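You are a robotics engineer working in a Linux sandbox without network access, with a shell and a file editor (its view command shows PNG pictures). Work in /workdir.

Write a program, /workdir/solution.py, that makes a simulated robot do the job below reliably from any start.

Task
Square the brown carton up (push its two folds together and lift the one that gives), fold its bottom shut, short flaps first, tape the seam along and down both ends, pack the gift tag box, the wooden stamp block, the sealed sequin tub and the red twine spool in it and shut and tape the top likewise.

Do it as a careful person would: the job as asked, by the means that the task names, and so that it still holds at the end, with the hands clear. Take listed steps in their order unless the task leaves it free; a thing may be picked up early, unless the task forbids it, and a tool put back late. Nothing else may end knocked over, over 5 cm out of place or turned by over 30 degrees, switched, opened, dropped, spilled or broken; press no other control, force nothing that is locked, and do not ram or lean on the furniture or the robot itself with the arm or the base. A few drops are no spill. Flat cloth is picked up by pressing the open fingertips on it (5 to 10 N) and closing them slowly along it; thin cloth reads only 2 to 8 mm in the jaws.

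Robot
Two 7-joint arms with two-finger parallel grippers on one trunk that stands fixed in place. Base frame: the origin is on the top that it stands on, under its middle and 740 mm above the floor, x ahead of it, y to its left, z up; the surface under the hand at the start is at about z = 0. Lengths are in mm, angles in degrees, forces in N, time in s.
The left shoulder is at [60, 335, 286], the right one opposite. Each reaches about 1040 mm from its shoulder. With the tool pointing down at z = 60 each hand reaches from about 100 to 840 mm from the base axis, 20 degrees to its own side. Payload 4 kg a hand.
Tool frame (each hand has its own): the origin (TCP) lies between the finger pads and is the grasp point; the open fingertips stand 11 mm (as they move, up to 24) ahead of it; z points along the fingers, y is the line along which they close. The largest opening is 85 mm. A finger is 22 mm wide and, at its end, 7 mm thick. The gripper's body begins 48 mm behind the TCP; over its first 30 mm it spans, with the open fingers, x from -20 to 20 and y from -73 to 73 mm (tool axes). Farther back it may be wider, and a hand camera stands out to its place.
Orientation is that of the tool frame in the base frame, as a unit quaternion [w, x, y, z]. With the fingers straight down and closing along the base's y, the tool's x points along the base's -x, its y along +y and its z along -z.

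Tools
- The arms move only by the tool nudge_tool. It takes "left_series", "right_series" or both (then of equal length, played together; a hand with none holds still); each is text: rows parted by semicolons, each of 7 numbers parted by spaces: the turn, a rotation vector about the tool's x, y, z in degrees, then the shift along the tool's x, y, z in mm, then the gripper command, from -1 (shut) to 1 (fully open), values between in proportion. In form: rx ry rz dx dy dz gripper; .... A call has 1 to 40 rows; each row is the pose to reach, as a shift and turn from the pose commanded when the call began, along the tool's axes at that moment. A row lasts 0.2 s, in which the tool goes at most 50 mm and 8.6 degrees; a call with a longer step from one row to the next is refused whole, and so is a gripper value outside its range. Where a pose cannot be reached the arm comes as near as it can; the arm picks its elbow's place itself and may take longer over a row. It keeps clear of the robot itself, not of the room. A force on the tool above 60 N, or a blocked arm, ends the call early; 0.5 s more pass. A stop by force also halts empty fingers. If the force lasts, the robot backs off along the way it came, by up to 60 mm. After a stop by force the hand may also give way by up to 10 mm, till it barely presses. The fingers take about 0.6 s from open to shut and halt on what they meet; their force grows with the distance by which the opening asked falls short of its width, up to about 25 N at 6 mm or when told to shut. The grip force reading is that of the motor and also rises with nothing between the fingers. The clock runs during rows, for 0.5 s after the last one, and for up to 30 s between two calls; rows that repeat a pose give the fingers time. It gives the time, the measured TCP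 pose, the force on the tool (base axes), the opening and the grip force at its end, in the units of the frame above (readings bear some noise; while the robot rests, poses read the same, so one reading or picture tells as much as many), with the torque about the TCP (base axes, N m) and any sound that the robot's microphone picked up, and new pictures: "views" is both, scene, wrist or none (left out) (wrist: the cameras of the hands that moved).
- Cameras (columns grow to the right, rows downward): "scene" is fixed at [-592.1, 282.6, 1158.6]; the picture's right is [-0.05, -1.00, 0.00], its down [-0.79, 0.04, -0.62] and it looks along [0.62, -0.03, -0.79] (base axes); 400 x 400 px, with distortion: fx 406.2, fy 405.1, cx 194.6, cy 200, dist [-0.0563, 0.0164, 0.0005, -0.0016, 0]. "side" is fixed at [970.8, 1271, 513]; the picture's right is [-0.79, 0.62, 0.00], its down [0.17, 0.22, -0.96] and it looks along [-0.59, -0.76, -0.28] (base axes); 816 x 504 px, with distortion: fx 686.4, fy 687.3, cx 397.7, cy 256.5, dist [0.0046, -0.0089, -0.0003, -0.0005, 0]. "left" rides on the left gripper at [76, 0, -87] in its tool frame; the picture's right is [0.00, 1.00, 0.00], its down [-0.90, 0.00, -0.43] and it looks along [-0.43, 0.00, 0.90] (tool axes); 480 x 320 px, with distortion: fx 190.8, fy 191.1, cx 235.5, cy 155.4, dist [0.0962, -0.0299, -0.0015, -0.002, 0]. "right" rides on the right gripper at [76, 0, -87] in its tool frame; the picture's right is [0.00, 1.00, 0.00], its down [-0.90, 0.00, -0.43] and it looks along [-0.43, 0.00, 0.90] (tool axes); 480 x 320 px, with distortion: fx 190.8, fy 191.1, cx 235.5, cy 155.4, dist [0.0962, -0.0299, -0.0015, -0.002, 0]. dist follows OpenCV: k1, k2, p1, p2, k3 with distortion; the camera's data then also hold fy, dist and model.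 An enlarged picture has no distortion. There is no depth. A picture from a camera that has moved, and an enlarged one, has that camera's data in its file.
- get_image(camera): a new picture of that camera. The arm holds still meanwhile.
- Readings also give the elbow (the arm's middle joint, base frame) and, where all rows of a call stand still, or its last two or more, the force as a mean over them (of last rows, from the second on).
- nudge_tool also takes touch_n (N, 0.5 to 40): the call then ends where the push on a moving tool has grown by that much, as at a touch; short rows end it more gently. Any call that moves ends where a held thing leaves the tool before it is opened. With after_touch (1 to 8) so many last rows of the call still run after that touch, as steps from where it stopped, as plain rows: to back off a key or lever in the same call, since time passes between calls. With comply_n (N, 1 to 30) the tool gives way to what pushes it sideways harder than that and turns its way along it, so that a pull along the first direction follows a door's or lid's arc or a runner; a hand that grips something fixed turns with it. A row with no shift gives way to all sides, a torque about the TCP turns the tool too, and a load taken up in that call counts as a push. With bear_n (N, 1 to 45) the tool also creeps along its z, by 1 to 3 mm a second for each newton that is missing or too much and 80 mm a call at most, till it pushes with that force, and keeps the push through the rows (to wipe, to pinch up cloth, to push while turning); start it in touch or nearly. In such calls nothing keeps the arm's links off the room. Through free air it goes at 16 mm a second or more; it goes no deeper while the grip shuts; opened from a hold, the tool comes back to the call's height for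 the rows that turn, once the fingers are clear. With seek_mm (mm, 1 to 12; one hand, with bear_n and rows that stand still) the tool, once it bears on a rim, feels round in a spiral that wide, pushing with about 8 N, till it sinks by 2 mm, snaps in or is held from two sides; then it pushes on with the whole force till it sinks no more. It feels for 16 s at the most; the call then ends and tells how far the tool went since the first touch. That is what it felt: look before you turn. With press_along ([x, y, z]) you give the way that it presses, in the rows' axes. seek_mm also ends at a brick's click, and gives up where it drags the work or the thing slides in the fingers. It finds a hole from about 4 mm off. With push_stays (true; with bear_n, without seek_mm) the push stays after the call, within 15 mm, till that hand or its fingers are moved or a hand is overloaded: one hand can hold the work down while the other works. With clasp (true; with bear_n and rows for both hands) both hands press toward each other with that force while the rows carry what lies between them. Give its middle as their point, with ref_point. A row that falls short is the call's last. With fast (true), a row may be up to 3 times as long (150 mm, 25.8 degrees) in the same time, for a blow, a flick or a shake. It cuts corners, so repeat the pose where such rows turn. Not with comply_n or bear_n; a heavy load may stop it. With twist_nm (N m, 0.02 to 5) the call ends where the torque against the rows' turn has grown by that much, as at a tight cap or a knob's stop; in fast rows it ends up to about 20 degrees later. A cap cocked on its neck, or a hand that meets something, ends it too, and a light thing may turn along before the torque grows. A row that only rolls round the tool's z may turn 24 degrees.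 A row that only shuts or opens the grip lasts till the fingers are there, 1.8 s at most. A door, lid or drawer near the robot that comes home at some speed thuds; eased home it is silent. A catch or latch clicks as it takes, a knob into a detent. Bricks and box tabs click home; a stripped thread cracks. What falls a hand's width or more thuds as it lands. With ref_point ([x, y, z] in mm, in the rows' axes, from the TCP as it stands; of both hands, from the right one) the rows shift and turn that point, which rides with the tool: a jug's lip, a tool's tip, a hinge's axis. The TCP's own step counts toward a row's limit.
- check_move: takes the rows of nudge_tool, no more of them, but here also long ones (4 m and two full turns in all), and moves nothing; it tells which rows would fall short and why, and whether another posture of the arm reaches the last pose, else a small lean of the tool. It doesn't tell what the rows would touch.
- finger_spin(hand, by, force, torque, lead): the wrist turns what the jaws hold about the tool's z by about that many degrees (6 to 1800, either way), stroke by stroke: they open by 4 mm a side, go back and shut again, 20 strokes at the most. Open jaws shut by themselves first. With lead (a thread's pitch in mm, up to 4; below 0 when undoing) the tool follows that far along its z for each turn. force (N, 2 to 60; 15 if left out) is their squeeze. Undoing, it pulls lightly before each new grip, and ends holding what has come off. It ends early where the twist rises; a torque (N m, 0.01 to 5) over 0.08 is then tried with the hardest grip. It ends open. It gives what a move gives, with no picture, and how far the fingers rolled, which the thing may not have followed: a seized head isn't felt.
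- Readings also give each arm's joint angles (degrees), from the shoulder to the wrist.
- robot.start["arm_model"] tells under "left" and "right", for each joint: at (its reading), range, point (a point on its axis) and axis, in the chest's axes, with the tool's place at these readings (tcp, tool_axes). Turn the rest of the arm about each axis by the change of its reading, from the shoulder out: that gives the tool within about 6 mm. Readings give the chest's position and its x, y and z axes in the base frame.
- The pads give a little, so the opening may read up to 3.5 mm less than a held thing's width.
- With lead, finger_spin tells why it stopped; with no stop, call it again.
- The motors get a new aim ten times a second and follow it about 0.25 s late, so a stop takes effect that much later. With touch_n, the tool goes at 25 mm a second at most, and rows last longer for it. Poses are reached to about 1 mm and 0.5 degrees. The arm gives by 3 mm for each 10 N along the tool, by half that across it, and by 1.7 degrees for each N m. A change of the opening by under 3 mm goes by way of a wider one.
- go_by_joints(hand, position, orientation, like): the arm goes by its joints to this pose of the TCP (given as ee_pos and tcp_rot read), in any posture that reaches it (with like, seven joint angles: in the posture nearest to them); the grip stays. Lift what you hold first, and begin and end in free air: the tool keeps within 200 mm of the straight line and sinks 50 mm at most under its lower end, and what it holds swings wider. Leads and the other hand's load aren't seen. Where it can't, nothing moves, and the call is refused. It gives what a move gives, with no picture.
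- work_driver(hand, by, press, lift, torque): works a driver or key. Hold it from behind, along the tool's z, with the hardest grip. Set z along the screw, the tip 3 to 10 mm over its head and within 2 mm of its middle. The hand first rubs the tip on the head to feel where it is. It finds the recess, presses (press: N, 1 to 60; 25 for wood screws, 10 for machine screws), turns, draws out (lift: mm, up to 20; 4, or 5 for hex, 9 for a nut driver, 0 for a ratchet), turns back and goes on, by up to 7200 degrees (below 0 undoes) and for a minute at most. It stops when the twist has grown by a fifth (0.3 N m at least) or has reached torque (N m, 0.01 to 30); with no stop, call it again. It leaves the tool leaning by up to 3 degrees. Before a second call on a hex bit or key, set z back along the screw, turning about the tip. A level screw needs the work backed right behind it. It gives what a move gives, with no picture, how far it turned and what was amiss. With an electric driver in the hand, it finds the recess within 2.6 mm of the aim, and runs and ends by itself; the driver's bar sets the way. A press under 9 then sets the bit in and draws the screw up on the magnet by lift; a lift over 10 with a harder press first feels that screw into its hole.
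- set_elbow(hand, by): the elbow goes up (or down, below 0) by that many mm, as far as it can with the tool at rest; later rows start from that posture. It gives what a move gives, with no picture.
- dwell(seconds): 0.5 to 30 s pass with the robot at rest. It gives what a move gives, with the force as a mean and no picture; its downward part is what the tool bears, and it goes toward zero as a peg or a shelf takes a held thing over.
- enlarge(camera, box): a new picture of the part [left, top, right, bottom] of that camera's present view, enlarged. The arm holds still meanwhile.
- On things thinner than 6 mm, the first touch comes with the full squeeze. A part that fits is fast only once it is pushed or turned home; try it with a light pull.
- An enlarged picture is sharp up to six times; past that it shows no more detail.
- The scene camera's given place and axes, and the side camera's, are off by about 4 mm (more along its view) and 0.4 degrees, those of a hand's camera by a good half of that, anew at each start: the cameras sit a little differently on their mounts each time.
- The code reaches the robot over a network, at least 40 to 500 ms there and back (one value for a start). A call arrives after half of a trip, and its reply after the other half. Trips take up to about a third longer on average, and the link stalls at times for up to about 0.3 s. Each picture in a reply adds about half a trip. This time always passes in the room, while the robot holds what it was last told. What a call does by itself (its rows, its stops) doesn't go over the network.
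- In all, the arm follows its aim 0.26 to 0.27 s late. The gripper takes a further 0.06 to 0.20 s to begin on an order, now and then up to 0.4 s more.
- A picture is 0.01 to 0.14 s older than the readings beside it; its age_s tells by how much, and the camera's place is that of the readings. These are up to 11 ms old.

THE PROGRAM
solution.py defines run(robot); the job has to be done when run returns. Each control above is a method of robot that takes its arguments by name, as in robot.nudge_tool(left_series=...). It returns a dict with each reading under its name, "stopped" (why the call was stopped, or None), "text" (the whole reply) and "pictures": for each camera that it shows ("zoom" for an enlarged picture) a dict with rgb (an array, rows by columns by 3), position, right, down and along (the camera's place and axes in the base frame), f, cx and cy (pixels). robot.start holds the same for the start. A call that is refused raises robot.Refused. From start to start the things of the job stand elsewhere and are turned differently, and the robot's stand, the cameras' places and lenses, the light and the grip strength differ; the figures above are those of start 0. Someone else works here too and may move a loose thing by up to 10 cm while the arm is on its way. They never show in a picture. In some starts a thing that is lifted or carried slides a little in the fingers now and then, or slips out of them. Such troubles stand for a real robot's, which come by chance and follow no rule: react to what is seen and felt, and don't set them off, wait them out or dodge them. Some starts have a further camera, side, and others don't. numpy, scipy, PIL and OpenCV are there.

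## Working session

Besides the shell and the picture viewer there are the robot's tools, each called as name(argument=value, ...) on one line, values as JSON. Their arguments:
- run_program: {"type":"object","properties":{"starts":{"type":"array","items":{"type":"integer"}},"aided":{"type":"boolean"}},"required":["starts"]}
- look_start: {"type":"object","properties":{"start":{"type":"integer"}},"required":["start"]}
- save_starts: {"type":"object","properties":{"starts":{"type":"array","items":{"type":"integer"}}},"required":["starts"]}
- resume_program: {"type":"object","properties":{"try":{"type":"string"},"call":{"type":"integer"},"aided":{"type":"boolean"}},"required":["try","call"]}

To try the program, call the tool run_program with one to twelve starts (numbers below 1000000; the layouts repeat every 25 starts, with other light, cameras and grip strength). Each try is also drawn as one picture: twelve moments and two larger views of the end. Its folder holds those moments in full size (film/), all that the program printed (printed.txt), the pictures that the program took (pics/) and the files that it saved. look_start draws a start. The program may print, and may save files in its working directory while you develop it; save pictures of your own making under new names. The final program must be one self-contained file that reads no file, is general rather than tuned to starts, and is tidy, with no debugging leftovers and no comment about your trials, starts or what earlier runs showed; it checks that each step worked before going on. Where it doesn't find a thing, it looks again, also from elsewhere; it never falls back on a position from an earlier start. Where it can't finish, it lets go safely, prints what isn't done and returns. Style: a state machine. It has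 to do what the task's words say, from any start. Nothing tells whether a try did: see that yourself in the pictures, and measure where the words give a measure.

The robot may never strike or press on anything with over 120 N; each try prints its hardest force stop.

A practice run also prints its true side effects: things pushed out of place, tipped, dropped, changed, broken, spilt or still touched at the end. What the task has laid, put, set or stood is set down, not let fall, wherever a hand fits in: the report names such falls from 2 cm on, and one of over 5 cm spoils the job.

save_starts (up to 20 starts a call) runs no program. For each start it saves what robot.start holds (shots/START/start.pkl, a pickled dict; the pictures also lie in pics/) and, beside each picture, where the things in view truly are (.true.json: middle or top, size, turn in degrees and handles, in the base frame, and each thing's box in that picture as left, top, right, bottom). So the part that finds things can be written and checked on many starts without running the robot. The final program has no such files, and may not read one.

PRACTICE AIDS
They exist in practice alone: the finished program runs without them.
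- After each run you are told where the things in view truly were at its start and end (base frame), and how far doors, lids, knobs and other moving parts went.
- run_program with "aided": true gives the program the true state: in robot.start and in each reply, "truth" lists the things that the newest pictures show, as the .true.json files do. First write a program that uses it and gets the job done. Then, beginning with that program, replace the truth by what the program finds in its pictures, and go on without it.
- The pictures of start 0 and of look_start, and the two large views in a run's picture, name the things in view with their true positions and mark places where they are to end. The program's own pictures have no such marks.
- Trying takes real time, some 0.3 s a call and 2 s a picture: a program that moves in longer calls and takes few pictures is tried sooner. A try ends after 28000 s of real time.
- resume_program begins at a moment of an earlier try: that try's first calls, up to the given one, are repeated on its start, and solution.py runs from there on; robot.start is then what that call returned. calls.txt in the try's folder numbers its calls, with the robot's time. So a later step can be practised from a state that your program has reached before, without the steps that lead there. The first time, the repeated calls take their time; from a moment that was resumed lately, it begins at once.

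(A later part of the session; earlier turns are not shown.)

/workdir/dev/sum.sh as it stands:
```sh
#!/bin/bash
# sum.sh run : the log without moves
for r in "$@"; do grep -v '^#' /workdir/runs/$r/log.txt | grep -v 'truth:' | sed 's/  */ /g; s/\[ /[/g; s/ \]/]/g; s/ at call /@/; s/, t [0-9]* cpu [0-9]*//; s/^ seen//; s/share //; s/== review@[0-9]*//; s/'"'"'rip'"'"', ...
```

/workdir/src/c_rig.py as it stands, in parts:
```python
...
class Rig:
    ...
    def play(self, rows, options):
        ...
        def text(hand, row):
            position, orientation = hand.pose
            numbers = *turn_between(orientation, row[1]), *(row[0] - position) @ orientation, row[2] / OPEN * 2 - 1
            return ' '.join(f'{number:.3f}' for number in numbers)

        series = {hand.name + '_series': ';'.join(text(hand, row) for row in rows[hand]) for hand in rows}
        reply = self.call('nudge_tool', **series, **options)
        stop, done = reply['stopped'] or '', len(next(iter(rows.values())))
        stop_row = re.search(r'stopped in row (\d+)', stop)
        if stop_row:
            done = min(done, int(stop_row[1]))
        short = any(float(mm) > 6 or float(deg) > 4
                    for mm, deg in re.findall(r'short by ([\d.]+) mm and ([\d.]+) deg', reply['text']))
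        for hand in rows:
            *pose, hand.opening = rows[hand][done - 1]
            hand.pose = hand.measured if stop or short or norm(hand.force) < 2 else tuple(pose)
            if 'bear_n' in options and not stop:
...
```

```bash
cd /workdir && for r in runs/07[01]_* runs/080_*; do echo -n "${r#runs/}: "; awk '/== stow/{n++} n==1&&/^set /{print prev, $3; exit} {prev=$0}' $r/log.txt | sed 's/stopped in row//; s/(left hand): touch//; s/  */ /g' | cut -c8-120; done | grep '\]'
```

```text
070_start100: 80 n l [453.2 27.2 38.4] F [-0.1 0.4 0.3] w53 [-25 61 -76 144 89 73 21] 1 -0.6000000000000014
070_start101: 070_start102: 61 n l [454. 25. 40.] F [-0.4 -0.6 1.6] w53 [-112 -81 -77 144 -83 78 -147] 1 1.0
070_start103: 67 n l [452.8 27.9 39.7] F [0.1 0.4 0. ] w53 [-25 60 -74 143 88 71 22] 1 0.7000000000000028
070_start107: 82 n l [452.8 26.2 38.2] F [-0.1 0.7 1.6] w53 [-26 62 -76 144 89 73 20] 1 -0.7999999999999972
070_start108: 19 n l [455.3 29.5 37.5] F [ 0.2 0.2 -0.8] w53 [-26 60 -74 143 89 70 22] 1 -1.5
070_start109: 24 n l [453.3 29.3 39.5] F [-0.5 -1.1 1.2] w52 [-26 61 -76 143 88 73 21] 1 0.5
070_start110: 13 n l [453.3 24. 38.1] F [-0.9 -0.2 1. ] w53 [-26 62 -76 144 89 74 20] 1 -0.8999999999999986
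070_start112: 07 n l [454.4 26.9 38.4] F [-0.5 -0.4 1. ] w53 [-26 62 -76 143 89 74 20] 1 -0.6000000000000014
070_start113: 070_start122: 070_start123: 33 n l [454.5 27. 37.6] F [-0.2 -0.2 0.6] w53 [-26 62 -76 143 89 74 21] 1 -1.3999999999999986
071_start101: 69 n l [453. 27.5 38.2] F [-0.8 -1.3 1.9] w53 [-26 62 -76 143 89 73 21] 1 -0.7999999999999972
071_start108: 55 n l [455.2 31.2 38.2] F [-0.4 0.6 0.1] w53 [-26 62 -77 143 88 74 22] 1 -0.7999999999999972
071_start113: 42 n l [454.8 25.7 38.2] F [-0.5 -1.3 0.8] w53 [-26 62 -76 143 88 74 20] 1 -0.7999999999999972
071_start114: 99 n l [453.8 25.9 38.1] F [-0.1 0.7 0.9] w53 [-24 57 -71 143 89 67 20] 1 -0.8999999999999986
071_start115: 35 n l [451.4 26.4 39.2] F [ 0. 0.1 -0.6] w53 [-24 57 -72 144 89 68 21] 1 0.20000000000000284
071_start116: 99 n l [453.6 23.3 38.5] F [0.2 0.9 1.3] w53 [-26 61 -76 144 89 73 20] 1 -0.5
071_start117: 34 n l [451. 25.6 38.1] F [ 0.1 -0.2 1. ] w53 [-25 61 -75 144 89 73 20] 1 -0.8999999999999986
071_start118: 071_start119: 18 n l [454.8 31.4 40.1] F [ 0.1 -0.1 -0.7] w53 [-26 62 -77 142 88 74 22] 1 1.1000000000000014
071_start120: 55 n l [453.5 25.3 41.5] F [-0.1 -0.2 0.1] w53 [-26 61 -77 144 88 73 22] 1 2.5
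071_start121: 19 n l [454.1 29. 37. ] F [-1.7 -0.4 1.3] w53 [-25 62 -76 143 89 73 21] 1 -2.0
071_start122: 90 n l [455.5 27.9 37.7] F [ 0. -1. 0.3] w53 [-25 58 -73 143 89 69 22] 1 -1.2999999999999972
080_start125: 24 n l [452.5 28.6 38.8] F [-0.6 -0.2 1.3] w53 [-26 62 -76 143 88 74 21] 1 -0.20000000000000284
080_start127: 67 n l [451.2 25.2 38.1] F [ 0.6 -0.1 0. ] w53 [-26 61 -76 144 88 72 21] 1 -0.8999999999999986
080_start128: 03 n l [454.1 27.2 35.8] F [-0.4 0.4 -0.6] w53 [-26 62 -76 143 89 74 21] 1 -3.200000000000003
080_start129: 43 n l [451.6 30.5 51.4] F [ 0.5 0.2 -0.1] w53 [-26 59 -78 142 85 73 23] 1 12.399999999999999
080_start130: 65 n l [454.4 29.3 49.1] F [-0.8 0.4 0.3] w53 [-27 60 -78 142 86 73 23] 1 10.100000000000001
080_start131: 61 n l [456.4 26.9 40.8] F [0.2 0.2 0.2] w53 [-26 57 -72 143 88 68 22] 1 1.7999999999999972
080_start132: 71 n l [454.5 28.4 39. ] F [-0.4 1.2 0.4] w53 [-26 61 -76 143 88 73 22] 1 0.0
080_start133: 73 n l [458.4 26.1 47. ] F [ 0.1 0.1 -0.9] w53 [-28 61 -78 143 87 74 23] 1 8.0
080_start136: 48 n l [452.8 31.9 37.8] F [-0.5 0.1 1.6] w53 [-25 60 -74 143 89 72 22] 1 -1.2000000000000028
080_start142: 53 n l [453.5 28.7 39.7] F [-0.9 0.5 0.9] w53 [-25 58 -73 143 88 70 21] 1 0.7000000000000028
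080_start143: 70 n l [455.9 29.5 62.7] F [0.2 0.5 1.2] w53 [-28 58 -81 142 83 74 26] 5 23.700000000000003
```

```bash
cd /workdir && for r in runs/07[01]_* runs/080_*; do echo -n "${r#runs/}: "; awk '/== pick/{print last; exit} /truth:/{last=$0}' $r/log.txt | cut -c1-200; echo; done | grep truth; diff <(sed -n '1,/development overlay/p' runs/071_start101/solution.py) <(sed -n '1,/development overlay/p' runs/080_start125/solution.py) | grep -c .
```

```text
070_start100:     truth: carton [424, 105, 52] yaw -135 tilt 90, back B=90, front B=90.1, right B=89.8
070_start102:     truth: carton [423, 105, 52] yaw -135 tilt 90, back B=90.1, front B=90.2, right B=89.9
070_start103:     truth: carton [421, 105, 52] yaw -136 tilt 90, back B=90, front B=90.2, right B=89.9
070_start107:     truth: carton [423, 105, 52] yaw -136 tilt 90, back B=90, front B=90.1, right B=89.8
070_start108:     truth: carton [423, 105, 52] yaw -135 tilt 90, back B=90, front B=90.1, right B=89.8
070_start109:     truth: carton [424, 104, 52] yaw -136 tilt 90, back B=90, front B=90.1, right B=89.8
070_start110:     truth: carton [421, 103, 52] yaw -136 tilt 90, back B=90, front B=90.1, right B=89.8
070_start112:     truth: carton [424, 105, 52] yaw -135 tilt 90, back B=90, front B=90.1, right B=89.7
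070_start123:     truth: carton [424, 103, 52] yaw -135 tilt 90, back B=90, front B=90.1, left B=89.8, right B=89.8
071_start101:     truth: carton [422, 104, 52] yaw -136 tilt 90, back B=90, front B=90.1, right B=89.8
071_start108:     truth: carton [422, 107, 52] yaw -135 tilt 90, back B=90, front B=90.1, right B=89.8
071_start113:     truth: carton [424, 105, 52] yaw -135 tilt 90, back B=90, front B=90, right B=89.7
071_start114:     truth: carton [425, 104, 52] yaw -135 tilt 90, back B=90.1, front B=90.2, right B=89.9
071_start115:     truth: carton [422, 104, 52] yaw -136 tilt 90, back B=90, front B=90.1, right B=89.8
071_start116:     truth: carton [424, 104, 52] yaw -135 tilt 90, back B=90, front B=90.2, right B=89.9
071_start117:     truth: carton [421, 103, 52] yaw -136 tilt 90, back B=90, front B=90.1, right B=89.8
071_start119:     truth: carton [424, 105, 52] yaw -135 tilt 90, back B=90.1, front B=90.1, right B=89.8
071_start120:     truth: carton [424, 104, 52] yaw -135 tilt 90, back B=90.1, front B=90.2, right B=89.9
071_start121:     truth: carton [423, 105, 52] yaw -136 tilt 90, back B=90, front B=90, right B=89.7
071_start122:     truth: carton [423, 105, 53] yaw -136 tilt 90, back B=90, front B=89.9, right B=89.7
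080_start125:     truth: carton [423, 106, 53] yaw -136 tilt 90, back B=90, front B=89.9, right B=89.7
080_start127:     truth: carton [423, 103, 52] yaw -135 tilt 90, back B=90, front B=90.1, right B=89.8
080_start128:     truth: carton [424, 103, 52] yaw -135 tilt 90, back B=90.1, front B=90.2, right B=89.9
080_start129:     truth: carton [424, 107, 53] yaw -136 tilt 90, back B=90, front B=89.9, right B=89.7
080_start130:     truth: carton [423, 105, 52] yaw -135 tilt 90, back B=90, front B=90.1, right B=89.8
080_start131:     truth: carton [424, 104, 52] yaw -135 tilt 90, back B=90.1, front B=90.2, left B=89.9, right B=89.9
080_start132:     truth: carton [423, 106, 52] yaw -136 tilt 90, back B=90, front B=90.1, right B=89.8
080_start133:     truth: carton [424, 105, 52] yaw -136 tilt 90, back B=90, front B=90.1, right B=89.8
080_start136:     truth: carton [423, 106, 52] yaw -136 tilt 90, back B=90, front B=90.1, right B=89.8
080_start142:     truth: carton [426, 105, 52] yaw -135 tilt 90, back B=90.1, front B=90.1, right B=89.8
080_start143:     truth: carton [424, 105, 52] yaw -135 tilt 90, back B=90.1, front B=90.1, right B=89.8
080_start148:     truth: carton [424, 105, 52] yaw -136 tilt 90, back B=90, front B=90.1, left B=89.8, right B=89.8
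872
```

```bash
cd /workdir && diff <(sed -n '/^class Hand/,/^# -.* the things/p' runs/071_start101/solution.py) <(sed -n '/^class Hand/,/^# -.* the things/p' runs/080_start125/solution.py) | head -70; grep -n "^29[01]\|^ *29[01]" runs/080_start129/calls.txt | cut -c1-500; grep -n "^ *26[45]" runs/080_start143/calls.txt | cut -c1-700; n=$(awk '/== stow/{n++} n==1&&/^set /{print prev; exit} {prev=$1}' runs/071_start101/log.txt | tr -d '#'); grep "^ *$n \|^ *$((n-1)) " runs/071_start101/calls.txt | cut -c1-600
```

```text
34c34
<         self.scenery = {}
---
>         self.scenery, self.bench = {}, None
108,109c108,110
<         if 'held thing left' in stop:
<             if any(hand.load is not None and hand.name + ' hand' in stop for hand in rows):
---
>         for hand in (self.left, self.right):
>             emptied = hand.width < EMPTY or 'held thing left' in stop and hand.name + ' hand' in stop
>             if hand.load is not None and emptied:
111c112
<         elif stop and 'as much as was asked' not in stop:
---
>         if stop and 'as much as was asked' not in stop and 'held thing left' not in stop:
188,189c189,193
<         """Takes the hand round all obstacles to the first pose, in a posture that suits the poses after it."""
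<         chain, obstacles, goals = hand.chain, self.obstacles(hand), []
---
>         """Takes the hand round all obstacles to the first pose, in a posture that suits the poses after it.
> 
>         A load is carried by a short way, low, and over the bench rather than over the floor.
>         """
>         chain, obstacles, goals, loaded = hand.chain, self.obstacles(hand), [], hand.load is not None
198,199d201
<         for (most, attempts), goal in itertools.product(((22, 400), (14, 1000), (10, 4000)), goals[:4]):
<             margins = np.minimum(most + extra, chain.gaps(np.array([hand.q, goal]), shape, obstacles).min((1, 2)) - 1)
201,202c203,204
<             def spare(q):
<                 return (chain.gaps(q, shape, obstacles).min(2).T - margins).min(1)
---
>         def spare(q):
>             return (chain.gaps(q, shape, obstacles).min(2).T - margins).min(1)
204,205c206,228
<             path = joint_path(hand.q, goal, lambda q: (spare(q) > 0) & (chain.forward(q)[0][:, 2] < 680),
<                               chain.limits * .97, attempts, self.rng)
---
>         def carried(q):
>             """Where the load is, and how far inside the bench's edges."""
>             position, orientation, _, _ = chain.forward(q)
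>             middle = position + orientation @ hand.load[:, :3].mean(0)
>             return middle, -self.bench.local(middle)[:, :2].max(1)
> 
>         def free(q):
>             good = (spare(q) > 0) & (chain.forward(q)[0][:, 2] < 680) & (chain.slack(q) > slack)
>             return good & (carried(q)[1] > inland) if loaded else good
> 
>         def cost(paths):
>             middle, inside = (part.reshape(*paths.shape[:2], -1) for part in carried(paths.reshape(-1, 7)))
>             toll = np.maximum(middle[:, 1:, 2], 130) / 200 + np.maximum(170 - inside[:, 1:, 0], 0) / 60
>             joints = norm(np.diff(paths, axis=1), axis=2) ** 2 / 10 + np.maximum(8 - chain.slack(paths[:, 1:]), 0)
>             return (joints + toll * norm(np.diff(middle, axis=1), axis=2)).sum(1)
> 
>         stages = [(16, 700, 60), (12, 2000, 30)] * loaded + [(22, 400, -1e3), (14, 1000, -1e3), (10, 4000, -1e3)]
>         for (most, attempts, inland), goal in itertools.product(stages, goals[:4]):
>             ends = np.array([hand.q, goal])
>             margins = np.minimum(most + extra, chain.gaps(ends, shape, obstacles).min((1, 2)) - 1)
>             slack = min(1, *chain.slack(ends) - 1)
>             inland = min(inland, *carried(ends)[1] - 5) if loaded else inland
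>             path = joint_path(hand.q, goal, free, chain.limits * .97, attempts, self.rng)
206a230
>                 path = eased(path, free, cost, self.rng) if loaded else path
290:290 741.9 s nudge_tool
291:291 743.2 s nudge_tool
264:264 661.4 s go_by_joints
265:265 669.7 s nudge_tool
276 766.8 s nudge_tool
277 768.8 s nudge_tool
```

```bash
cd /workdir && awk '/== fold_short at call 314/,/== fold_short at call 366/' runs/080_start142/log.txt | cut -c1-220 | grep -v "^#3[23][0-9] .* g " | grep "truth\|seen\|==\|touch" | head -30; W=400 dev/sum.sh 080_start148 080_start136 | tail -42
```

```text
== fold_short at call 314, t 782 cpu 131
#318 t801 n l [492.9  28.  119.8] F [0.7 0.1 3.1] w0 [-35  38 -30 107   0  63 -39]  stopped in row 29 (right hand): touch
    seen carton upright [460.5  27.3] yaw 45.6 [ 0.  -0.   1.3  1.4] share 0.81 n 84 err [38.1  0.4  0.6]
    truth: carton [426, 105, 52] yaw -135 tilt 90, back B=90, front B=90.1, left T=52.1, right B=89.8, right T=47.8
== splay_long at call 321, t 806 cpu 133
#324 t812 n l [495.6 -47.7 202.9] F [ 0.2 -0.1  2.1] w0 [ -42   12  -28  118   -1   62 -120]  stopped in row 1 (left hand): touch
#332 t825 n r [425.7 102.  203.1] F [-0.2 -0.5  1.2] w0 [-103  -45 -145   65  -25   65   92]  stopped in row 1 (right hand): touch
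    seen carton upright [451.7  22.8] yaw 47.1 [ 0.   0.1 -0.1 -0.1] share 0.62 n 77 err [30.6  1.1  0.1]
    truth: carton [427, 102, 52] yaw -133 tilt 90, front B=90, left B=89.7, left T=51.8, left wall=87.5, right T=47.5
== fold_short at call 340, t 838 cpu 135
#345 t859 n l [521.5  19.9 126.7] F [-0.1 -1.4  7.3] w0 [-48  45 -48 102  12  68 -51]  stopped in row 28 (left hand): touch
    seen carton upright [422.  25.] yaw 47.1 [ 1.   0.  -0.1 -0.1] share 0.73 n 100 err [ 0.8 -0.   0.1]
    truth: carton [427, 102, 52] yaw -133 tilt 90, back B=90, front B=90, left T=53.5, right B=89.7, right T=50.1
== splay_long at call 349, t 865 cpu 138
#352 t872 n l [453.2 -53.7 202.8] F [0.2 0.2 1.9] w0 [ -54    8  -42  124   -2   61 -124]  stopped in row 1 (left hand): touch
#358 t882 n r [390.6 101.5 202.9] F [ 0.7 -1.   0.9] w0 [ -96  -43 -136   74  -31   63   98]  stopped in row 1 (right hand): touch
    seen carton upright [443.  22.] yaw 45.9 [ 0.   0.3  1.1 -1.4] share 0.71 n 110 err [21.3  1.8 -0.1]
    truth: carton [426, 101, 52] yaw -134 tilt 90, back B=90, front B=90, left T=53.2, left wall=87.5, right T=49.8
== fold_short at call 366, t 894 cpu 140
square_up@48 
check_square@66  carton [397.7 14.9] yaw 47.1 [90.8] 0.93 n 126 err [1.7 0.6 0.1] opened 90.79615307599238 
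roll@69 tilt -0.3760428060951625 spin 156 squeeze 11.664696566673985   carton bottom up [419. 27.7] yaw 44.7 [1.1 1. 0.1 0.7] 0.95 n 138 err [-1.9 -0.2 -0.3] 
fold_short@87   carton bottom up [421.3 27.5] yaw 44.0 [80.2 81.9 0.8 1.1] 0.89 n 153 err [1.2 -0. -0.] 
fold_long@96   carton bottom up [421.3 31.7] yaw 42.7 [78.8 76.7 57.9 59.1] 0.96 n 207 err [0.2 1.5 0.7] 
take_gun@128  tape gun [-198. -120.3] yaw -43.8 0.85 n 127 err [2.7 -0. 0.2] 
hold_seam@135  carton bottom up [420.6 33.1] yaw 42.6 [79.1 78.4 52.8 56.1] 0.96 n 188 err [-0.4 0. 0.6] tilt 0 
tape@146  in hand [-23.5 -0.1 -23.9] [36.4 -16.6 47.7] planned [-20.8 0. -21.7] [38.4 -17. 47.4] wall -121.43298517820051 -115.43298517820051 top -0.028571428571439128 [rrrr'rip'] far 106.80876033395951 [rrrrrrrrrr'rip'] [rrrrrrrrrrrr'snap'] 
put_gun_down@175  in hand [-23.6 -0.1 -23.2] [38.6 -15.6 46.1] planned [-20.8 0. -21.7] [38.4 -17. 47.4]  tape gun [-198.3 -119.8] yaw -43.7 0.87 n 129 err [3.2 -0.4 0.3]   carton bottom up [418.2 27.1] yaw 42.8 [78.5 80.3 89.6 89.8] 0.85 n 188 err [-0.7 -0.4 -1.2] 
check_tape@191 taped 1 [np.True_, np.True_] taped -1 [np.True_, np.True_]   carton bottom up [418.1 25.6] yaw 43.0 [74.4 76.4 89.6 89.4] 0.88 n 203 err [-0.9 1.1 -1.] 
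roll@199 tilt -3.8474653343225587 spin 156 squeeze 7.775897068413512 tilt -0.24889615520648015 spin 162.66893991282578 squeeze 7.327674301383309   carton on its side [421.8 27.3] yaw 45.0 [1.2 1.7 0. 1.6] 0.96 n 161 err [2.2 -1.8 0.] 
roll@226 tilt -4.761411681768517 spin 156 squeeze 8.555976878327854 tilt -2.4282347108987103 spin 164.2531135817321 squeeze 7.707471433400653   carton upright [418.7 30.5] yaw 43.9 [0.6 1. -0. 2.2] 0.92 n 140 err [-2.2 -1.5 -0.1] 
pick@246  gift tag box [635.7 320.6] yaw 31.4 1.00 n 65 err [0.4 1.1 -0.6] width 52.7 
stow@259  in hand [-10.6 -0.1 17.7] 0 set True -1.2000000000000028   carton upright [420.6 30.3] yaw 43.9 [0.6 0.6 1.5 1.5] 0.88 n 108 err [-0.3 -1.2 -0.1] 
pick@272  wooden stamp block [727.7 171.] yaw 25.1 1.00 n 42 err [-0.7 1.8 0.1] width 51.8 
stow@281  in hand [5.6 0.2 12.4] 0 set True 2.799999999999997   carton upright [420.8 30.3] yaw 43.9 [0.6 0.6 1.5 1.5] 0.85 n 105 err [-0.1 -1.3 -0.1] 
pick@290  sealed sequin tub [637.4 148.8] yaw 25.5 0.82 n 27 err [-0.6 0.9 -0.5] width 42.7 
stow@299  in hand [5.3 0.1 10.] 0 set True -2.700000000000003   carton upright [420.2 28.2] yaw 44.0 [-0.1 0.7 1.3 1.3] 0.90 n 112 err [-0.7 0.9 0.] 
pick@308  red twine spool [653.1 235.2] yaw 28.6 0.67 n 43 err [1.7 0.8 -0.4] width 44.9 
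stow@317  in hand [0.7 -0.3 13.2] 1 set True -1.5   carton upright [420.3 28.1] yaw 43.9 [0.1 0.8 1.3 1.2] 0.89 n 111 err [-0.6 0.9 -0.1] 
fold_short@325   carton upright [421.4 30.2] yaw 44.9 [80.6 80.9 0. 0.9] 0.84 n 145 err [0.4 0.2 0.9] 
fold_long@334   carton upright [425.3 36.3] yaw 40.9 [78.1 78.2 52.6 57.7] 0.85 n 185 err [1.1 0.6 -0.1] 
take_gun@365  tape gun [-197.7 -120.] yaw -43.7 0.85 n 126 err [3. 0.3 0.3] 
hold_seam@377  carton upright [422. 36.9] yaw 40.8 [78.2 77.4 52.5 51.8] 0.95 n 190 err [-2.1 -0.3 -0.2] tilt 0 hold_seam: the load slipped out of the fingers 
recover@381  leaflet [186.6 260.2] yaw 45.7 0.89 n 237 err [2.8 1.4 -0.3]   carton upright [423.7 36.] yaw 40.8 [77.5 77.4 53.5 53.2] 0.86 n 182 err [-0.4 0.7 -0.2] 
seek_gun@387  tape gun [-91.2 -125.6] yaw 25.7 [-94. 21.2 -0.1] 0.86 n 64 err [-0.2 0.5 -0.3]   carton upright [424. 36.] yaw 40.7 [77.8 78.3 53.5 55.7] 0.85 n 180 err [-0.1 0.8 -0.3] 
bring_gun@391  tape gun [-92.5 -126.5] yaw 26.8 [-89.1 21.4 -0.4] 0.81 n 72 err [-1.6 0.8 0.8] bring_gun: no free way for the left arm 
recover@400  leaflet [186.8 260.1] yaw 45.8 0.89 n 236 err [3. 1.5 -0.2]   carton upright [423.8 35.9] yaw 41.5 [79.9 78. 54.4 57.4] 0.88 n 189 err [-0.4 0.9 0.5] 
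bring_gun@406  tape gun [-92.2 -126.2] yaw 26.8 [-89.1 21.4 -0.6] 0.82 n 75 err [-1.3 0.6 0.8] bring_gun: no free way for the left arm 
recover@409  leaflet [186.8 260.3] yaw 45.7 0.89 n 236 err [3. 1.2 -0.3]   carton upright [424.2 36.] yaw 40.7 [77.8 77.5 53.8 53.] 0.85 n 180 err [0. 0.8 -0.3] 
bring_gun@415  tape gun [-92.2 -126.2] yaw 26.9 [-89.4 21.6 -0.2] 0.85 n 76 err [-1.2 0.7 0.9] bring_gun: no free way for the left arm 
recover@418  leaflet [186.8 260.4] yaw 45.7 0.89 n 236 err [2.9 1.2 -0.3]   carton upright [423.8 35.6] yaw 41.7 [79.9 77.9 54. 54.6] 0.87 n 184 err [-0.4 1.1 0.7] 
bring_gun@424  tape gun [-92.1 -126.6] yaw 26.8 [-89.4 21.5 -0.4] 0.79 n 72 err [-1.4 1.1 0.8] bring_gun: no free way for the left arm 
recover@427  leaflet [187. 260.3] yaw 45.7 0.89 n 236 err [3.1 1.3 -0.3]   carton upright [424.2 36.2] yaw 40.8 [77.4 77.4 52.9 52.8] 0.86 n 184 err [0. 0.6 -0.2] 
bring_gun@433  tape gun [-92.5 -126.] yaw 26.9 [-89.4 21.5 -0.6] 0.82 n 72 err [-1.5 0.4 0.9] bring_gun: no free way for the left arm 
recover@436  leaflet [187.1 259.8] yaw 45.7 0.89 n 236 err [3.2 1.8 -0.3]   carton upright [423.8 35.3] yaw 41.9 [80. 78.5 54.3 58.5] 0.85 n 184 err [-0.4 1.5 0.9] 
bring_gun@442  tape gun [-92.4 -126.3] yaw 26.9 [-89.1 21.5 -0.3] 0.81 n 73 err [-1.5 0.7 0.9] bring_gun: no free way for the left arm 
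recover@445  leaflet [187. 260.] yaw 45.7 0.90 n 238 err [3.2 1.5 -0.3]   carton upright [424.3 36.1] yaw 40.8 [77.2 77.8 53.1 54.9] 0.87 n 186 err [0.1 0.7 -0.2] 
bring_gun@451  tape gun [-92.1 -126.5] yaw 26.9 [-89.3 21.5 -0.1] 0.81 n 73 err [-1.3 0.9 0.9] bring_gun: no free way for the left arm 
recover@454 
over@455, t 1116 recover MB 343 cpu 269 
```

```bash
cd /workdir && cat src/e_vision.py
```

```text
# ---------------------------------------------------------------------------------------------- seeing
# A thing is found by laying the outline of its model over the edges in a picture. A model is a list of convex
# parts, back to front, each with its colour and its corners in the thing's own frame.

# Hue and saturation. 'bare' is whatever is not wood, and 'line' stands for a thin dark line. A part that has no
# colour only hides what is behind it.
COLOURS = {'card': (60, .33), 'print': (60, .16), 'wood': (63, .24), 'tape': (57, .6), 'teal': (-151, .5),
           'pink': (-2, .3), 'red': (25, .7), 'bare': (60, .2)}


class Sight:
    """A picture freed of distortion and colour cast."""

    def __init__(self, picture):
        self.position = vec(*picture['position'])
        self.axes = vec(picture['right'], picture['down'], picture['along']).T
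        self.focal, self.centre = vec(picture['f'], picture.get('fy', picture['f'])), vec(picture['cx'], picture['cy'])
        rgb = picture['rgb'].astype(np.float32)
        if picture.get('dist') is not None:
            lens = np.r_[np.c_[np.diag(self.focal), self.centre], [UP]]
            maps = cv2.initUndistortRectifyMap(lens, vec(*picture['dist']), None, lens, rgb.shape[1::-1], cv2.CV_32FC1)
            rgb = cv2.remap(rgb, *maps, cv2.INTER_LINEAR, borderMode=cv2.BORDER_REPLICATE)
        pixels = rgb[::4, ::4].reshape(-1, 3)
        pixels = pixels[(pixels.mean(1) > pixels.mean() * .8) & (pixels.max(1) < 252)]
        spread = np.ptp(pixels, axis=1) / pixels.mean(1)
        self.rgb = rgb / np.median(pixels[spread < np.percentile(spread, 15) + .1], 0)
        red, green, blue = np.moveaxis(cv2.GaussianBlur(self.rgb, (0, 0), .6), 2, 0)
        self.light = (red + green + blue) / 3
        self.chroma = np.dstack([red - green, (red + green) / 2 - blue]) / (self.light[..., None] + .12)
        black = ((self.light < .42) & (norm(self.chroma, axis=2) < .13)).astype(np.uint8)
        black = cv2.morphologyEx(black, cv2.MORPH_OPEN, np.ones((7, 7)))
        self.clear = 1 - cv2.dilate(black, np.ones((9, 9))).astype(np.float32)     # not hidden by the robot

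    def pixels(self, points):
        local = (points - self.position) @ self.axes
        return self.centre + self.focal * local[..., :2] / np.maximum(local[..., 2:], 1)

    def on_level(self, pixels, height):
        rays = np.c_[(pixels - self.centre) / self.focal, np.ones(len(pixels))] @ self.axes.T
        return self.position + rays * (height - self.position[2]) / rays[:, 2:]

    def tint(self, colour):
        """How much of that colour each pixel has, from 0 to 1."""
        if colour == 'line':
            around = cv2.morphologyEx(self.light, cv2.MORPH_CLOSE, np.ones((7, 7)))
            plain = cv2.dilate(norm(self.chroma, axis=2), np.ones((3, 3))) < .15
            return np.clip((1 - self.light / (around + 1e-3)) * 7, 0, 1) * plain
        hue, saturation = COLOURS[colour]
        along, across = self.chroma @ heading(hue)[:2], np.abs(self.chroma @ heading(hue + 90)[:2])
        share = np.clip((along - 1.5 * across) / saturation, 0, 1).astype(np.float32)
        return 1 - share if colour == 'bare' else share

    def edges(self, colour, blur):
        """For each pixel, the step out of that colour across and down, and the strength of a line."""
        soft = cv2.GaussianBlur(self.tint(colour), (0, 0), blur)
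        down, across = np.gradient(soft * -2.5 * math.hypot(blur, 1))
        ridge = (soft - cv2.GaussianBlur(soft, (0, 0), 2 * blur + 2)) * math.hypot(blur, 1.5)
        layers = (0 * soft, 0 * soft, ridge) if colour == 'line' else (across, down, 0 * soft)
        return np.dstack(layers) * self.clear[..., None]

    @staticmethod
    def sample(image, pixels):
        """The image at a table of pixels; 0 outside it."""
        return cv2.remap(image, np.clip(pixels, -9, 9e3).astype(np.float32), None, cv2.INTER_LINEAR)

    def share(self, colour, points):
        """The mean tint at those of the points that are in view, or None if few are."""
        pixels = self.pixels(points)[None]
        clear = self.sample(self.clear, pixels) > .9
        return self.sample(self.tint(colour), pixels)[clear].mean() if clear.mean() > .5 else None


class Eye:
    """A hand's camera. It sits a little off its given place; the open fingertips in its pictures tell how far."""

    EDGES = vec([[10.6, 43.2, 9.6], [10.6, 46.5, 9.6], [0, 0, 1]], [[9, 42.5, 9.6], [-9, 42.5, 9.6], [0, -.7, 0]],
                [[-11.4, 42.5, 7], [-11.4, 42.5, -18], [0, -.7, 0]])        # of a pad: from, to, outward

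    def __init__(self):
        self.slips = []

    def sight(self, picture, pose, opening):
        sight = Sight(picture)
        if opening > OPEN - 1.5 and len(self.slips) < 9:
            self.gauge(sight, pose)
        if self.slips:
            sight.position += pose[1] @ np.median(self.slips, 0)
        return sight

    def gauge(self, sight, pose):
        first, last, outward = np.r_[self.EDGES, self.EDGES * [1, -1, 1]].transpose(1, 0, 2)
        sides, slip = [(np.linspace(first, last, 8) + side * outward).reshape(-1, 3) for side in (1, -1)], np.zeros(3)
        for reach in (9, 1.5):
            slips = slip + vec(*itertools.product(np.linspace(-reach, reach, 19), repeat=3))
            outside, inside = (sight.sample(sight.light, sight.pixels(pose[0] + (side - slips[:, None]) @ pose[1].T))
                               for side in sides)
            contrast = np.maximum(outside - inside, 0).reshape(len(slips), 8, 6).mean(1)
            best = np.sqrt(contrast).sum(1).argmax()
            slip = slips[best]
        if contrast[best].min() > .16:
            self.slips.append(slip)


class Outline:
    """Points along the edges that a model shows from the camera's place."""

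    def __init__(self, sight, parts, spot, spacing):
        corners = [spot.place(points) for _, points in parts]
        pixels = [sight.pixels(points).astype(np.float32) for points in corners]
        hulls = [cv2.convexHull(points, returnPoints=False)[:, 0] for points in pixels]
        starts, rows = np.cumsum([0] + [len(points) for points in corners]), []
        for part, (points, ring) in enumerate(zip(pixels, hulls)):
            for a, b in zip(ring, np.roll(ring, -1)):
                span = points[b] - points[a]
                count = min(40, round(norm(span) / spacing + .2))
                rows += [(part, starts[part] + a, starts[part] + b, (i + .5) / count, *unit((span[1], -span[0])))
                         for i in range(count)]
        rows = vec(*rows).reshape(-1, 6)
        self.ends, self.along, self.normals = rows[:, 1:3].astype(int), rows[:, 3:4], rows[:, 4:]
        owner, colours = rows[:, 0].astype(int), np.array([colour for colour, _ in parts])
        outside = sight.pixels(self.points(parts, spot)) + 1.5 * self.normals
        shown = colours[owner] != ''
        for part, (points, ring) in enumerate(zip(pixels, hulls)):
            spans = np.roll(points[ring], -1, 0) - points[ring]
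            inside = ((outside[:, None] - points[ring]) * spans[:, ::-1] * [1, -1]).sum(2).max(1) < 0
            shown &= ~(inside & (owner != part) & ((owner < part) | (colours[owner] == colours[part])))
        self.ends, self.along, self.normals = self.ends[shown], self.along[shown], self.normals[shown]
        self.colours = colours[owner[shown]]

    def points(self, parts, spot):
        corners = spot.place(np.concatenate([points for _, points in parts]))
        return corners[self.ends[:, 0]] * (1 - self.along) + corners[self.ends[:, 1]] * self.along

    def strength(self, edges, pixels):
        """How well the picture's edges agree with the outline's points when these lie at a table of pixels."""
        strength = np.zeros(pixels.shape[:2], np.float32)
        for colour, image in edges.items():
            own = self.colours == colour
            if own.any():
                weights = np.c_[self.normals[own], np.ones(own.sum())].astype(np.float32)
                strength[:, own] = np.einsum('ijk,jk->ij', Sight.sample(image, pixels[:, own]), weights)
        return strength


def search(sight, parts, guess, reach, turn, blur=2.5):
    """The likeliest places of a model within so many mm and degrees of a guess."""
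    edges = {colour: sight.edges(colour, blur) for colour in {colour for colour, _ in parts if colour}}
    corners = np.concatenate([points for _, points in parts])
    step = max(1.3 * blur * norm(guess.place(corners.mean(0)) - sight.position) / sight.focal[0], reach / 55)
    grid = np.array(list(itertools.product(*[np.arange(-int(reach / step), int(reach / step) + 1) * step] * 2, [0])))
    grid = grid[norm(grid, axis=1) <= reach]
    turns = math.ceil(math.radians(turn) * norm(corners[:, :2], axis=1).max() / step / 1.5)
    found = []
    for yaw in guess.yaw + np.linspace(-turn, turn, 2 * min(turns, 30) + 1):
        spot = Spot(guess.centre, yaw)
        outline = Outline(sight, parts, spot, 4 * blur)
        strength = outline.strength(edges, sight.pixels(outline.points(parts, spot) + grid[:, None]))
        scores = strength.sum(1) * (1 - .15 * norm(grid, axis=1) / reach)
        found.append((scores.max(), Spot(guess.centre + grid[scores.argmax()], yaw)))
    places = []
    for _, spot in sorted(found, key=lambda entry: -entry[0]):
        if not any(spot.near(other, 3 * step, 15) for other in places):
            places.append(spot)
    return places[:3]


class Match:
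    """A model drawn onto the edges near a first place. Its shape may change by about the slack of each value."""

    def __init__(self, sight, model, spot, shape=(), slack=()):
        edges = {colour: sight.edges(colour, 1) for colour in {colour for colour, _ in model(*shape) if colour}}
        values = first = vec(*spot.centre[:2], spot.yaw, *shape)
        prior = np.diag(1 / vec(40, 40, 20, *slack) ** 2)

        def pixels(values):
            return sight.pixels(outline.points(model(*values[3:]), Spot(values[:2], values[2])))

        for window in (7, 5, 4, 3, 2, 2):
            outline = Outline(sight, model(*values[3:]), Spot(values[:2], values[2]), 4)
            now, offsets = pixels(values), np.arange(-2 * window, 2 * window + .1, .25)
            strength = outline.strength(edges, now + offsets[:, None, None] * outline.normals)
            best = (strength * np.exp(-(offsets[:, None] / window) ** 2 / 3)).argmax(0)
            near = strength * (np.abs(offsets[:, None] - offsets[best]) < 1.6)
            misses = offsets[near.argmax(0)]
            weights = np.clip(near.max(0) * 5 - 1, 0, 1) / (1 + (2 * misses / window) ** 2) ** 2
            rates = np.array([((pixels(values + change) - now) * outline.normals).sum(1) / .1
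                              for change in np.eye(len(values)) * .1])
            known = (rates * weights) @ rates.T / 4 + prior
            values = values + np.linalg.solve(known, (rates * weights) @ misses / 4 + prior @ (first - values))
        agree = (np.abs(misses) < 1.8) & (near.max(0) > .25)
        self.spot, self.shape, self.count = Spot(values[:2], values[2]), values[3:], agree.sum()
        self.share = self.count / max((sight.sample(sight.clear, now[None]) > .9).sum(), 1)
        self.whole = self.count / max(len(now), 1)
        self.doubt = np.sqrt(np.diag(np.linalg.inv(known)))
        self.worth = self.count * self.share


def matches(sight, model, guess, reach=130, turn=36, shape=(), slack=(), blur=2.5):
    return [Match(sight, model, spot, shape, slack) for spot in search(sight, model(*shape), guess, reach, turn, blur)]


def best_of(candidates, share=.6, doubt=2.0):
    """The best match, if it is good enough: that share of its edges is seen, and they fix its place."""
    best = max(candidates, key=lambda found: found.worth, default=None)
    return best if best and best.share >= share and best.doubt[:2].max() < doubt else None


def patches(sight, colour, height, least, most, count=3):
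    """The middles of the patches of a colour that cover so many square mm if they lie at that height."""
    mask = (sight.tint(colour) * sight.clear > .55).astype(np.uint8)
    _, _, stats, pixels = cv2.connectedComponentsWithStats(mask)
    points = sight.on_level(pixels, height)
    depths = (points - sight.position) @ sight.axes[:, 2]
    areas = stats[:, cv2.CC_STAT_AREA] * (depths / sight.focal[0]) ** 2
    return [points[i] for i in np.argsort(-areas) if i and least < areas[i] < most and 0 < depths[i] < 900][:count]


def bench_model():
    return [('bare', box((-900, 0), (-700, 0), [0]))]


def leaflet_model():
    """The drawings on the leaflet's board."""
    def carton(low, high):
        return (-45, high), (-15, high + 21), (45, high), (45, low), (15, low - 22), (-45, low)

    rows = ([((-44, 238), (40, 205), (40, 146), (-44, 178)), carton(169, 241), carton(181, 241), carton(185, 240)],
            [carton(48, 97), carton(57, 87), carton(57, 87), ((-44, 97), (46, 97), (46, 32), (-44, 32))])
    return [('print', vec(*[(148 - 100 * column - x, LEAFLET[1][1] - up * cos(LEAFLET_SLOPE), up * sin(LEAFLET_SLOPE))
                            for x, up in drawing])) for row in rows for column, drawing in enumerate(row)]


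def sleeve_model(opened):
    """The carton lying on a long wall, opened from flat by that angle."""
    wall = box((-LONG_WALL / 2, LONG_WALL / 2), FLAT[1], [2])
    return [('card', np.r_[wall, wall + vec(-SHORT_WALL * cos(opened), 0, SHORT_WALL * sin(opened) + 5)])]


def tray_model():
    corners = [vec(x * (TRAY[0][1] - 11), y * (TRAY[1][1] - 11), 6) for x in (1, -1) for y in (1, -1)]
    return [('line', np.concatenate([corner + drum(0, 0, 10, 0)[::3] for corner in corners]))]


def gun_model(side, *lie):
    """The tape gun as it shows when it lies so, with that side up."""
    colours = {'handle': 'teal', 'roll': 'tape', 'roller': 'tape', 'hub': 'teal', 'under hub': 'teal', 'plate': ''}
    names = [('hub',), ('roller',), ('under hub', 'plate'), ('roller',)][side]
    origin, frame = gun_frame(Spot((0, 0), 0), lie or LIES_FLAT)
    return [(colours[name], origin + GUN_PARTS[name] @ frame.T) for name in ('handle', 'roll', *names)]


def item_model(item):
    (length, width, height), base = item.size, TRAY_FLOOR
    if item.round and item.symmetry:
        rim = 2.5 * (item.colour == 'red')
        body = drum(0, 0, length / 2 - rim, rim - width / 2, width / 2 - rim)
        return [(item.colour, body @ rot(X, 90) + UP * (base + height / 2))]
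    if item.colour == 'red':
        return [('red', drum(0, 0, width / 2 - 2, base + 3, base + height)),
                ('card', drum(0, 0, width / 2, base + height))]
    if item.round:
        return [(item.colour, drum(0, 0, width / 2, base, base + height))]
    return [(item.colour, box((-length / 2, length / 2), (-width / 2, width / 2), (base, base + height)))]


def carton_model(stance, flaps, rolled=0.0, middle=None):
    """The carton in that stance, rolled on by an angle, its left, right, front and back flaps folded in so far."""
    def flap(hinge, inward, half, angle):
        edge = hinge + FLAP * (inward * sin(angle) + UP * cos(angle))
        outer, along = 2 * (UP * sin(angle) - inward * cos(angle)), half * vec(-inward[1], inward[0], 0)
        return vec(*[end + along * way + outer * face for end in (hinge, edge) for way in (1, -1) for face in (1, -1)])

    low = -OPEN_END if stance in ('tube', 'bottom up') else -LID
    parts = [box((-HALF_LENGTH - 1, HALF_LENGTH + 1), (-HALF_WIDTH - 1, HALF_WIDTH + 1), (low, LID))]
    for side, short, long in zip((1, -1), flaps[:2], flaps[2:]):
        parts += [flap(vec(side * (HALF_LENGTH - 1), 0, SHORT_HINGE), vec(-side, 0, 0), SHORT_WALL / 2 - 2, short),
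                  flap(vec(0, side * (HALF_WIDTH - 1), LONG_HINGE), vec(0, -side, 0), LONG_WALL / 2, long)]
    turn = rot((1, 0, 0), rolled - 90 * (stance in ('tube', 'on its side')))
    return [('card', part @ turn.T + UP * (middle or STANCES[stance][0])) for part in parts]


def find_bench(sight, feet):
    """The bench, by its front edge and its left end. The robot's feet stand on it."""
    found = matches(sight, bench_model, Spot(sight.position, bearing(feet[0] - feet[1]) - 20), 520, 55, blur=3.5)
    return best_of((match for match in found if match.count > 36 and match.doubt[:2].max() < 4
                    and match.spot.local(feet)[:, :2].max() < -30), 0, 4)


def find_leaflet(sight, guess, reach=130):
    return best_of(matches(sight, leaflet_model, guess, reach, blur=2), .5)


def find_sleeve(sight, guess, reach=130, angles=(0,)):
    """The carton lying on a long wall, opened by about one of the angles."""
    return best_of((match for angle in angles for match in
                    matches(sight, sleeve_model, guess, reach, shape=[angle], slack=[3 + 9 * (angle > 0)])), .55)


def find_tray(sight, guess=None):
    """The tray near a guess, or else round the things on it."""
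    if guess:
        return best_of(matches(sight, tray_model, guess, blur=2), .45)
    points = [point for colour in ('pink', 'teal') for point in patches(sight, colour, 45, 600, 7000, 1)]
    return best_of((match for point in points
                    for match in matches(sight, tray_model, Spot(point, 0), 140, 90, blur=2)), .45)


def find_gun(sight, guess, handled):
    """The tape gun, flat near a guess or else by a patch of its colour. Once handled, it may lie in any way."""
    def flat(guess, *more):
        return matches(sight, functools.partial(gun_model, 0), guess, *more)

    found = guess and best_of((match for match in flat(guess) if match.whole > .5), .7)
    if found:
        return found
    candidates = [match for point in patches(sight, 'teal', 45, 1200, 7000) for match in flat(Spot(point, 0), 150, 180)]
    if not handled:
        return best_of(candidates, .5)
    for lie in GUN_LIES:
        side, height = side_up(lie), gun_frame(Spot((0, 0), 0), lie)[0][2] + 14
        for point in patches(sight, 'teal', height, 500, 7000):
            reach, slack = (70, (5, 5, 2.5)) if side else (150, (8, 8, 8))
            for match in matches(sight, functools.partial(gun_model, side), Spot(point, 0), reach, 180, lie, slack):
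                match.worth *= .85
                candidates.append(match)
    found = best_of(candidates, .6, 5)
    return found if found and found.whole > .5 else None


def find_hold(sight, hand, side, hold):
    """The hand's pose on the tape gun that it holds from that side, which was about hold."""
    lie = 90 * side, 0, 0
    level, parts = gun_frame(Spot((0, 0), 0), lie), gun_model(side, *lie)
    hand, camera = placed(level, hold), seen_from(hand, (sight.position, sight.axes))
    sight.position, sight.axes = placed(hand, camera)

    def model(raised, lift):
        return [(colour, (part - level[0]) @ rot(Y, raised) + level[0] + UP * lift) for colour, part in parts]

    found = best_of((Match(sight, model, Spot((30 - 30 * cos(raised), 0), 0), (raised, -30 * sin(raised)), (5, 4))
                     for raised in range(-12, 50 if side else 13, 6)), .5, 4)
    if not found:
        return None
    raised, lift = found.shape
    return seen_from((found.spot.at(z=level[0][2] + lift), found.spot.axes @ rot(Y, -raised) @ level[1]), hand)


def find_item(sight, item, guess, reach=130):
    return best_of(matches(sight, lambda: item_model(item), guess, reach, item.symmetry / 2, blur=1.5), .5, 3)


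def find_fallen(sight, item, possible):
    """An item by a patch of its colour at a possible place, upright or on its side. Gives the match and the item so."""
    points = [point for colour, _ in item_model(item) for point in patches(sight, colour, 35, 300, 9000, 8)
              if possible(point)]
    finds = [(find_item(sight, lie, Spot(point, 0), 40), lie) for point in points for lie in (item, item.toppled())]
    finds = [(found, lie) for found, lie in finds if found and found.whole > .55 and found.count > 14]
    return max(finds, key=lambda find: find[0].share, default=None)


def find_carton(sight, guess, stance, flaps):
    """The squared carton in that stance. Each flap is tried at every angle where it can come to rest."""
    def model(*flaps):
        return carton_model(stance, flaps)

    def slack(flaps):
        return [3 if angle in (0, 90) else 9 for angle in flaps]

    found = best_of(matches(sight, model, guess, shape=flaps, slack=slack(flaps)), .35, 4)
    if found and stance in SHUTTING:
        for index, angle in ((index, angle) for index, rests in enumerate(FLAP_RESTS) for angle in rests):
            if angle != flaps[index]:
                others = (*flaps[:index], angle, *flaps[index + 1:])
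                other = Match(sight, model, found.spot, others, slack(others))
                if other.share > found.share + .05:
                    found, flaps = other, others
    return found if found and found.share > .55 else None


def find_tilt(sight, spot, height, stance):
    """By how much the carton between the hands is rolled past that stance; 0 if the picture does not tell."""
    def model(rolled, middle):
        return carton_model(stance, (0,) * 4, rolled, middle)

    found = best_of((Match(sight, model, spot, (rolled, height), (10, 10)) for rolled in range(-16, 17, 8)), .65, 4)
    return found.shape[0] if found else 0


def taped(sight, points, aside):
    """Whether a strip runs through the points whose colour differs from that of the card to either side of it."""
    middle, *sides = (sight.sample(sight.chroma, sight.pixels(points + by)[None])[0] for by in (0, aside, -aside))
    return (np.minimum(*[norm(middle - side, axis=1) for side in sides]) > .07).mean() > .7
```

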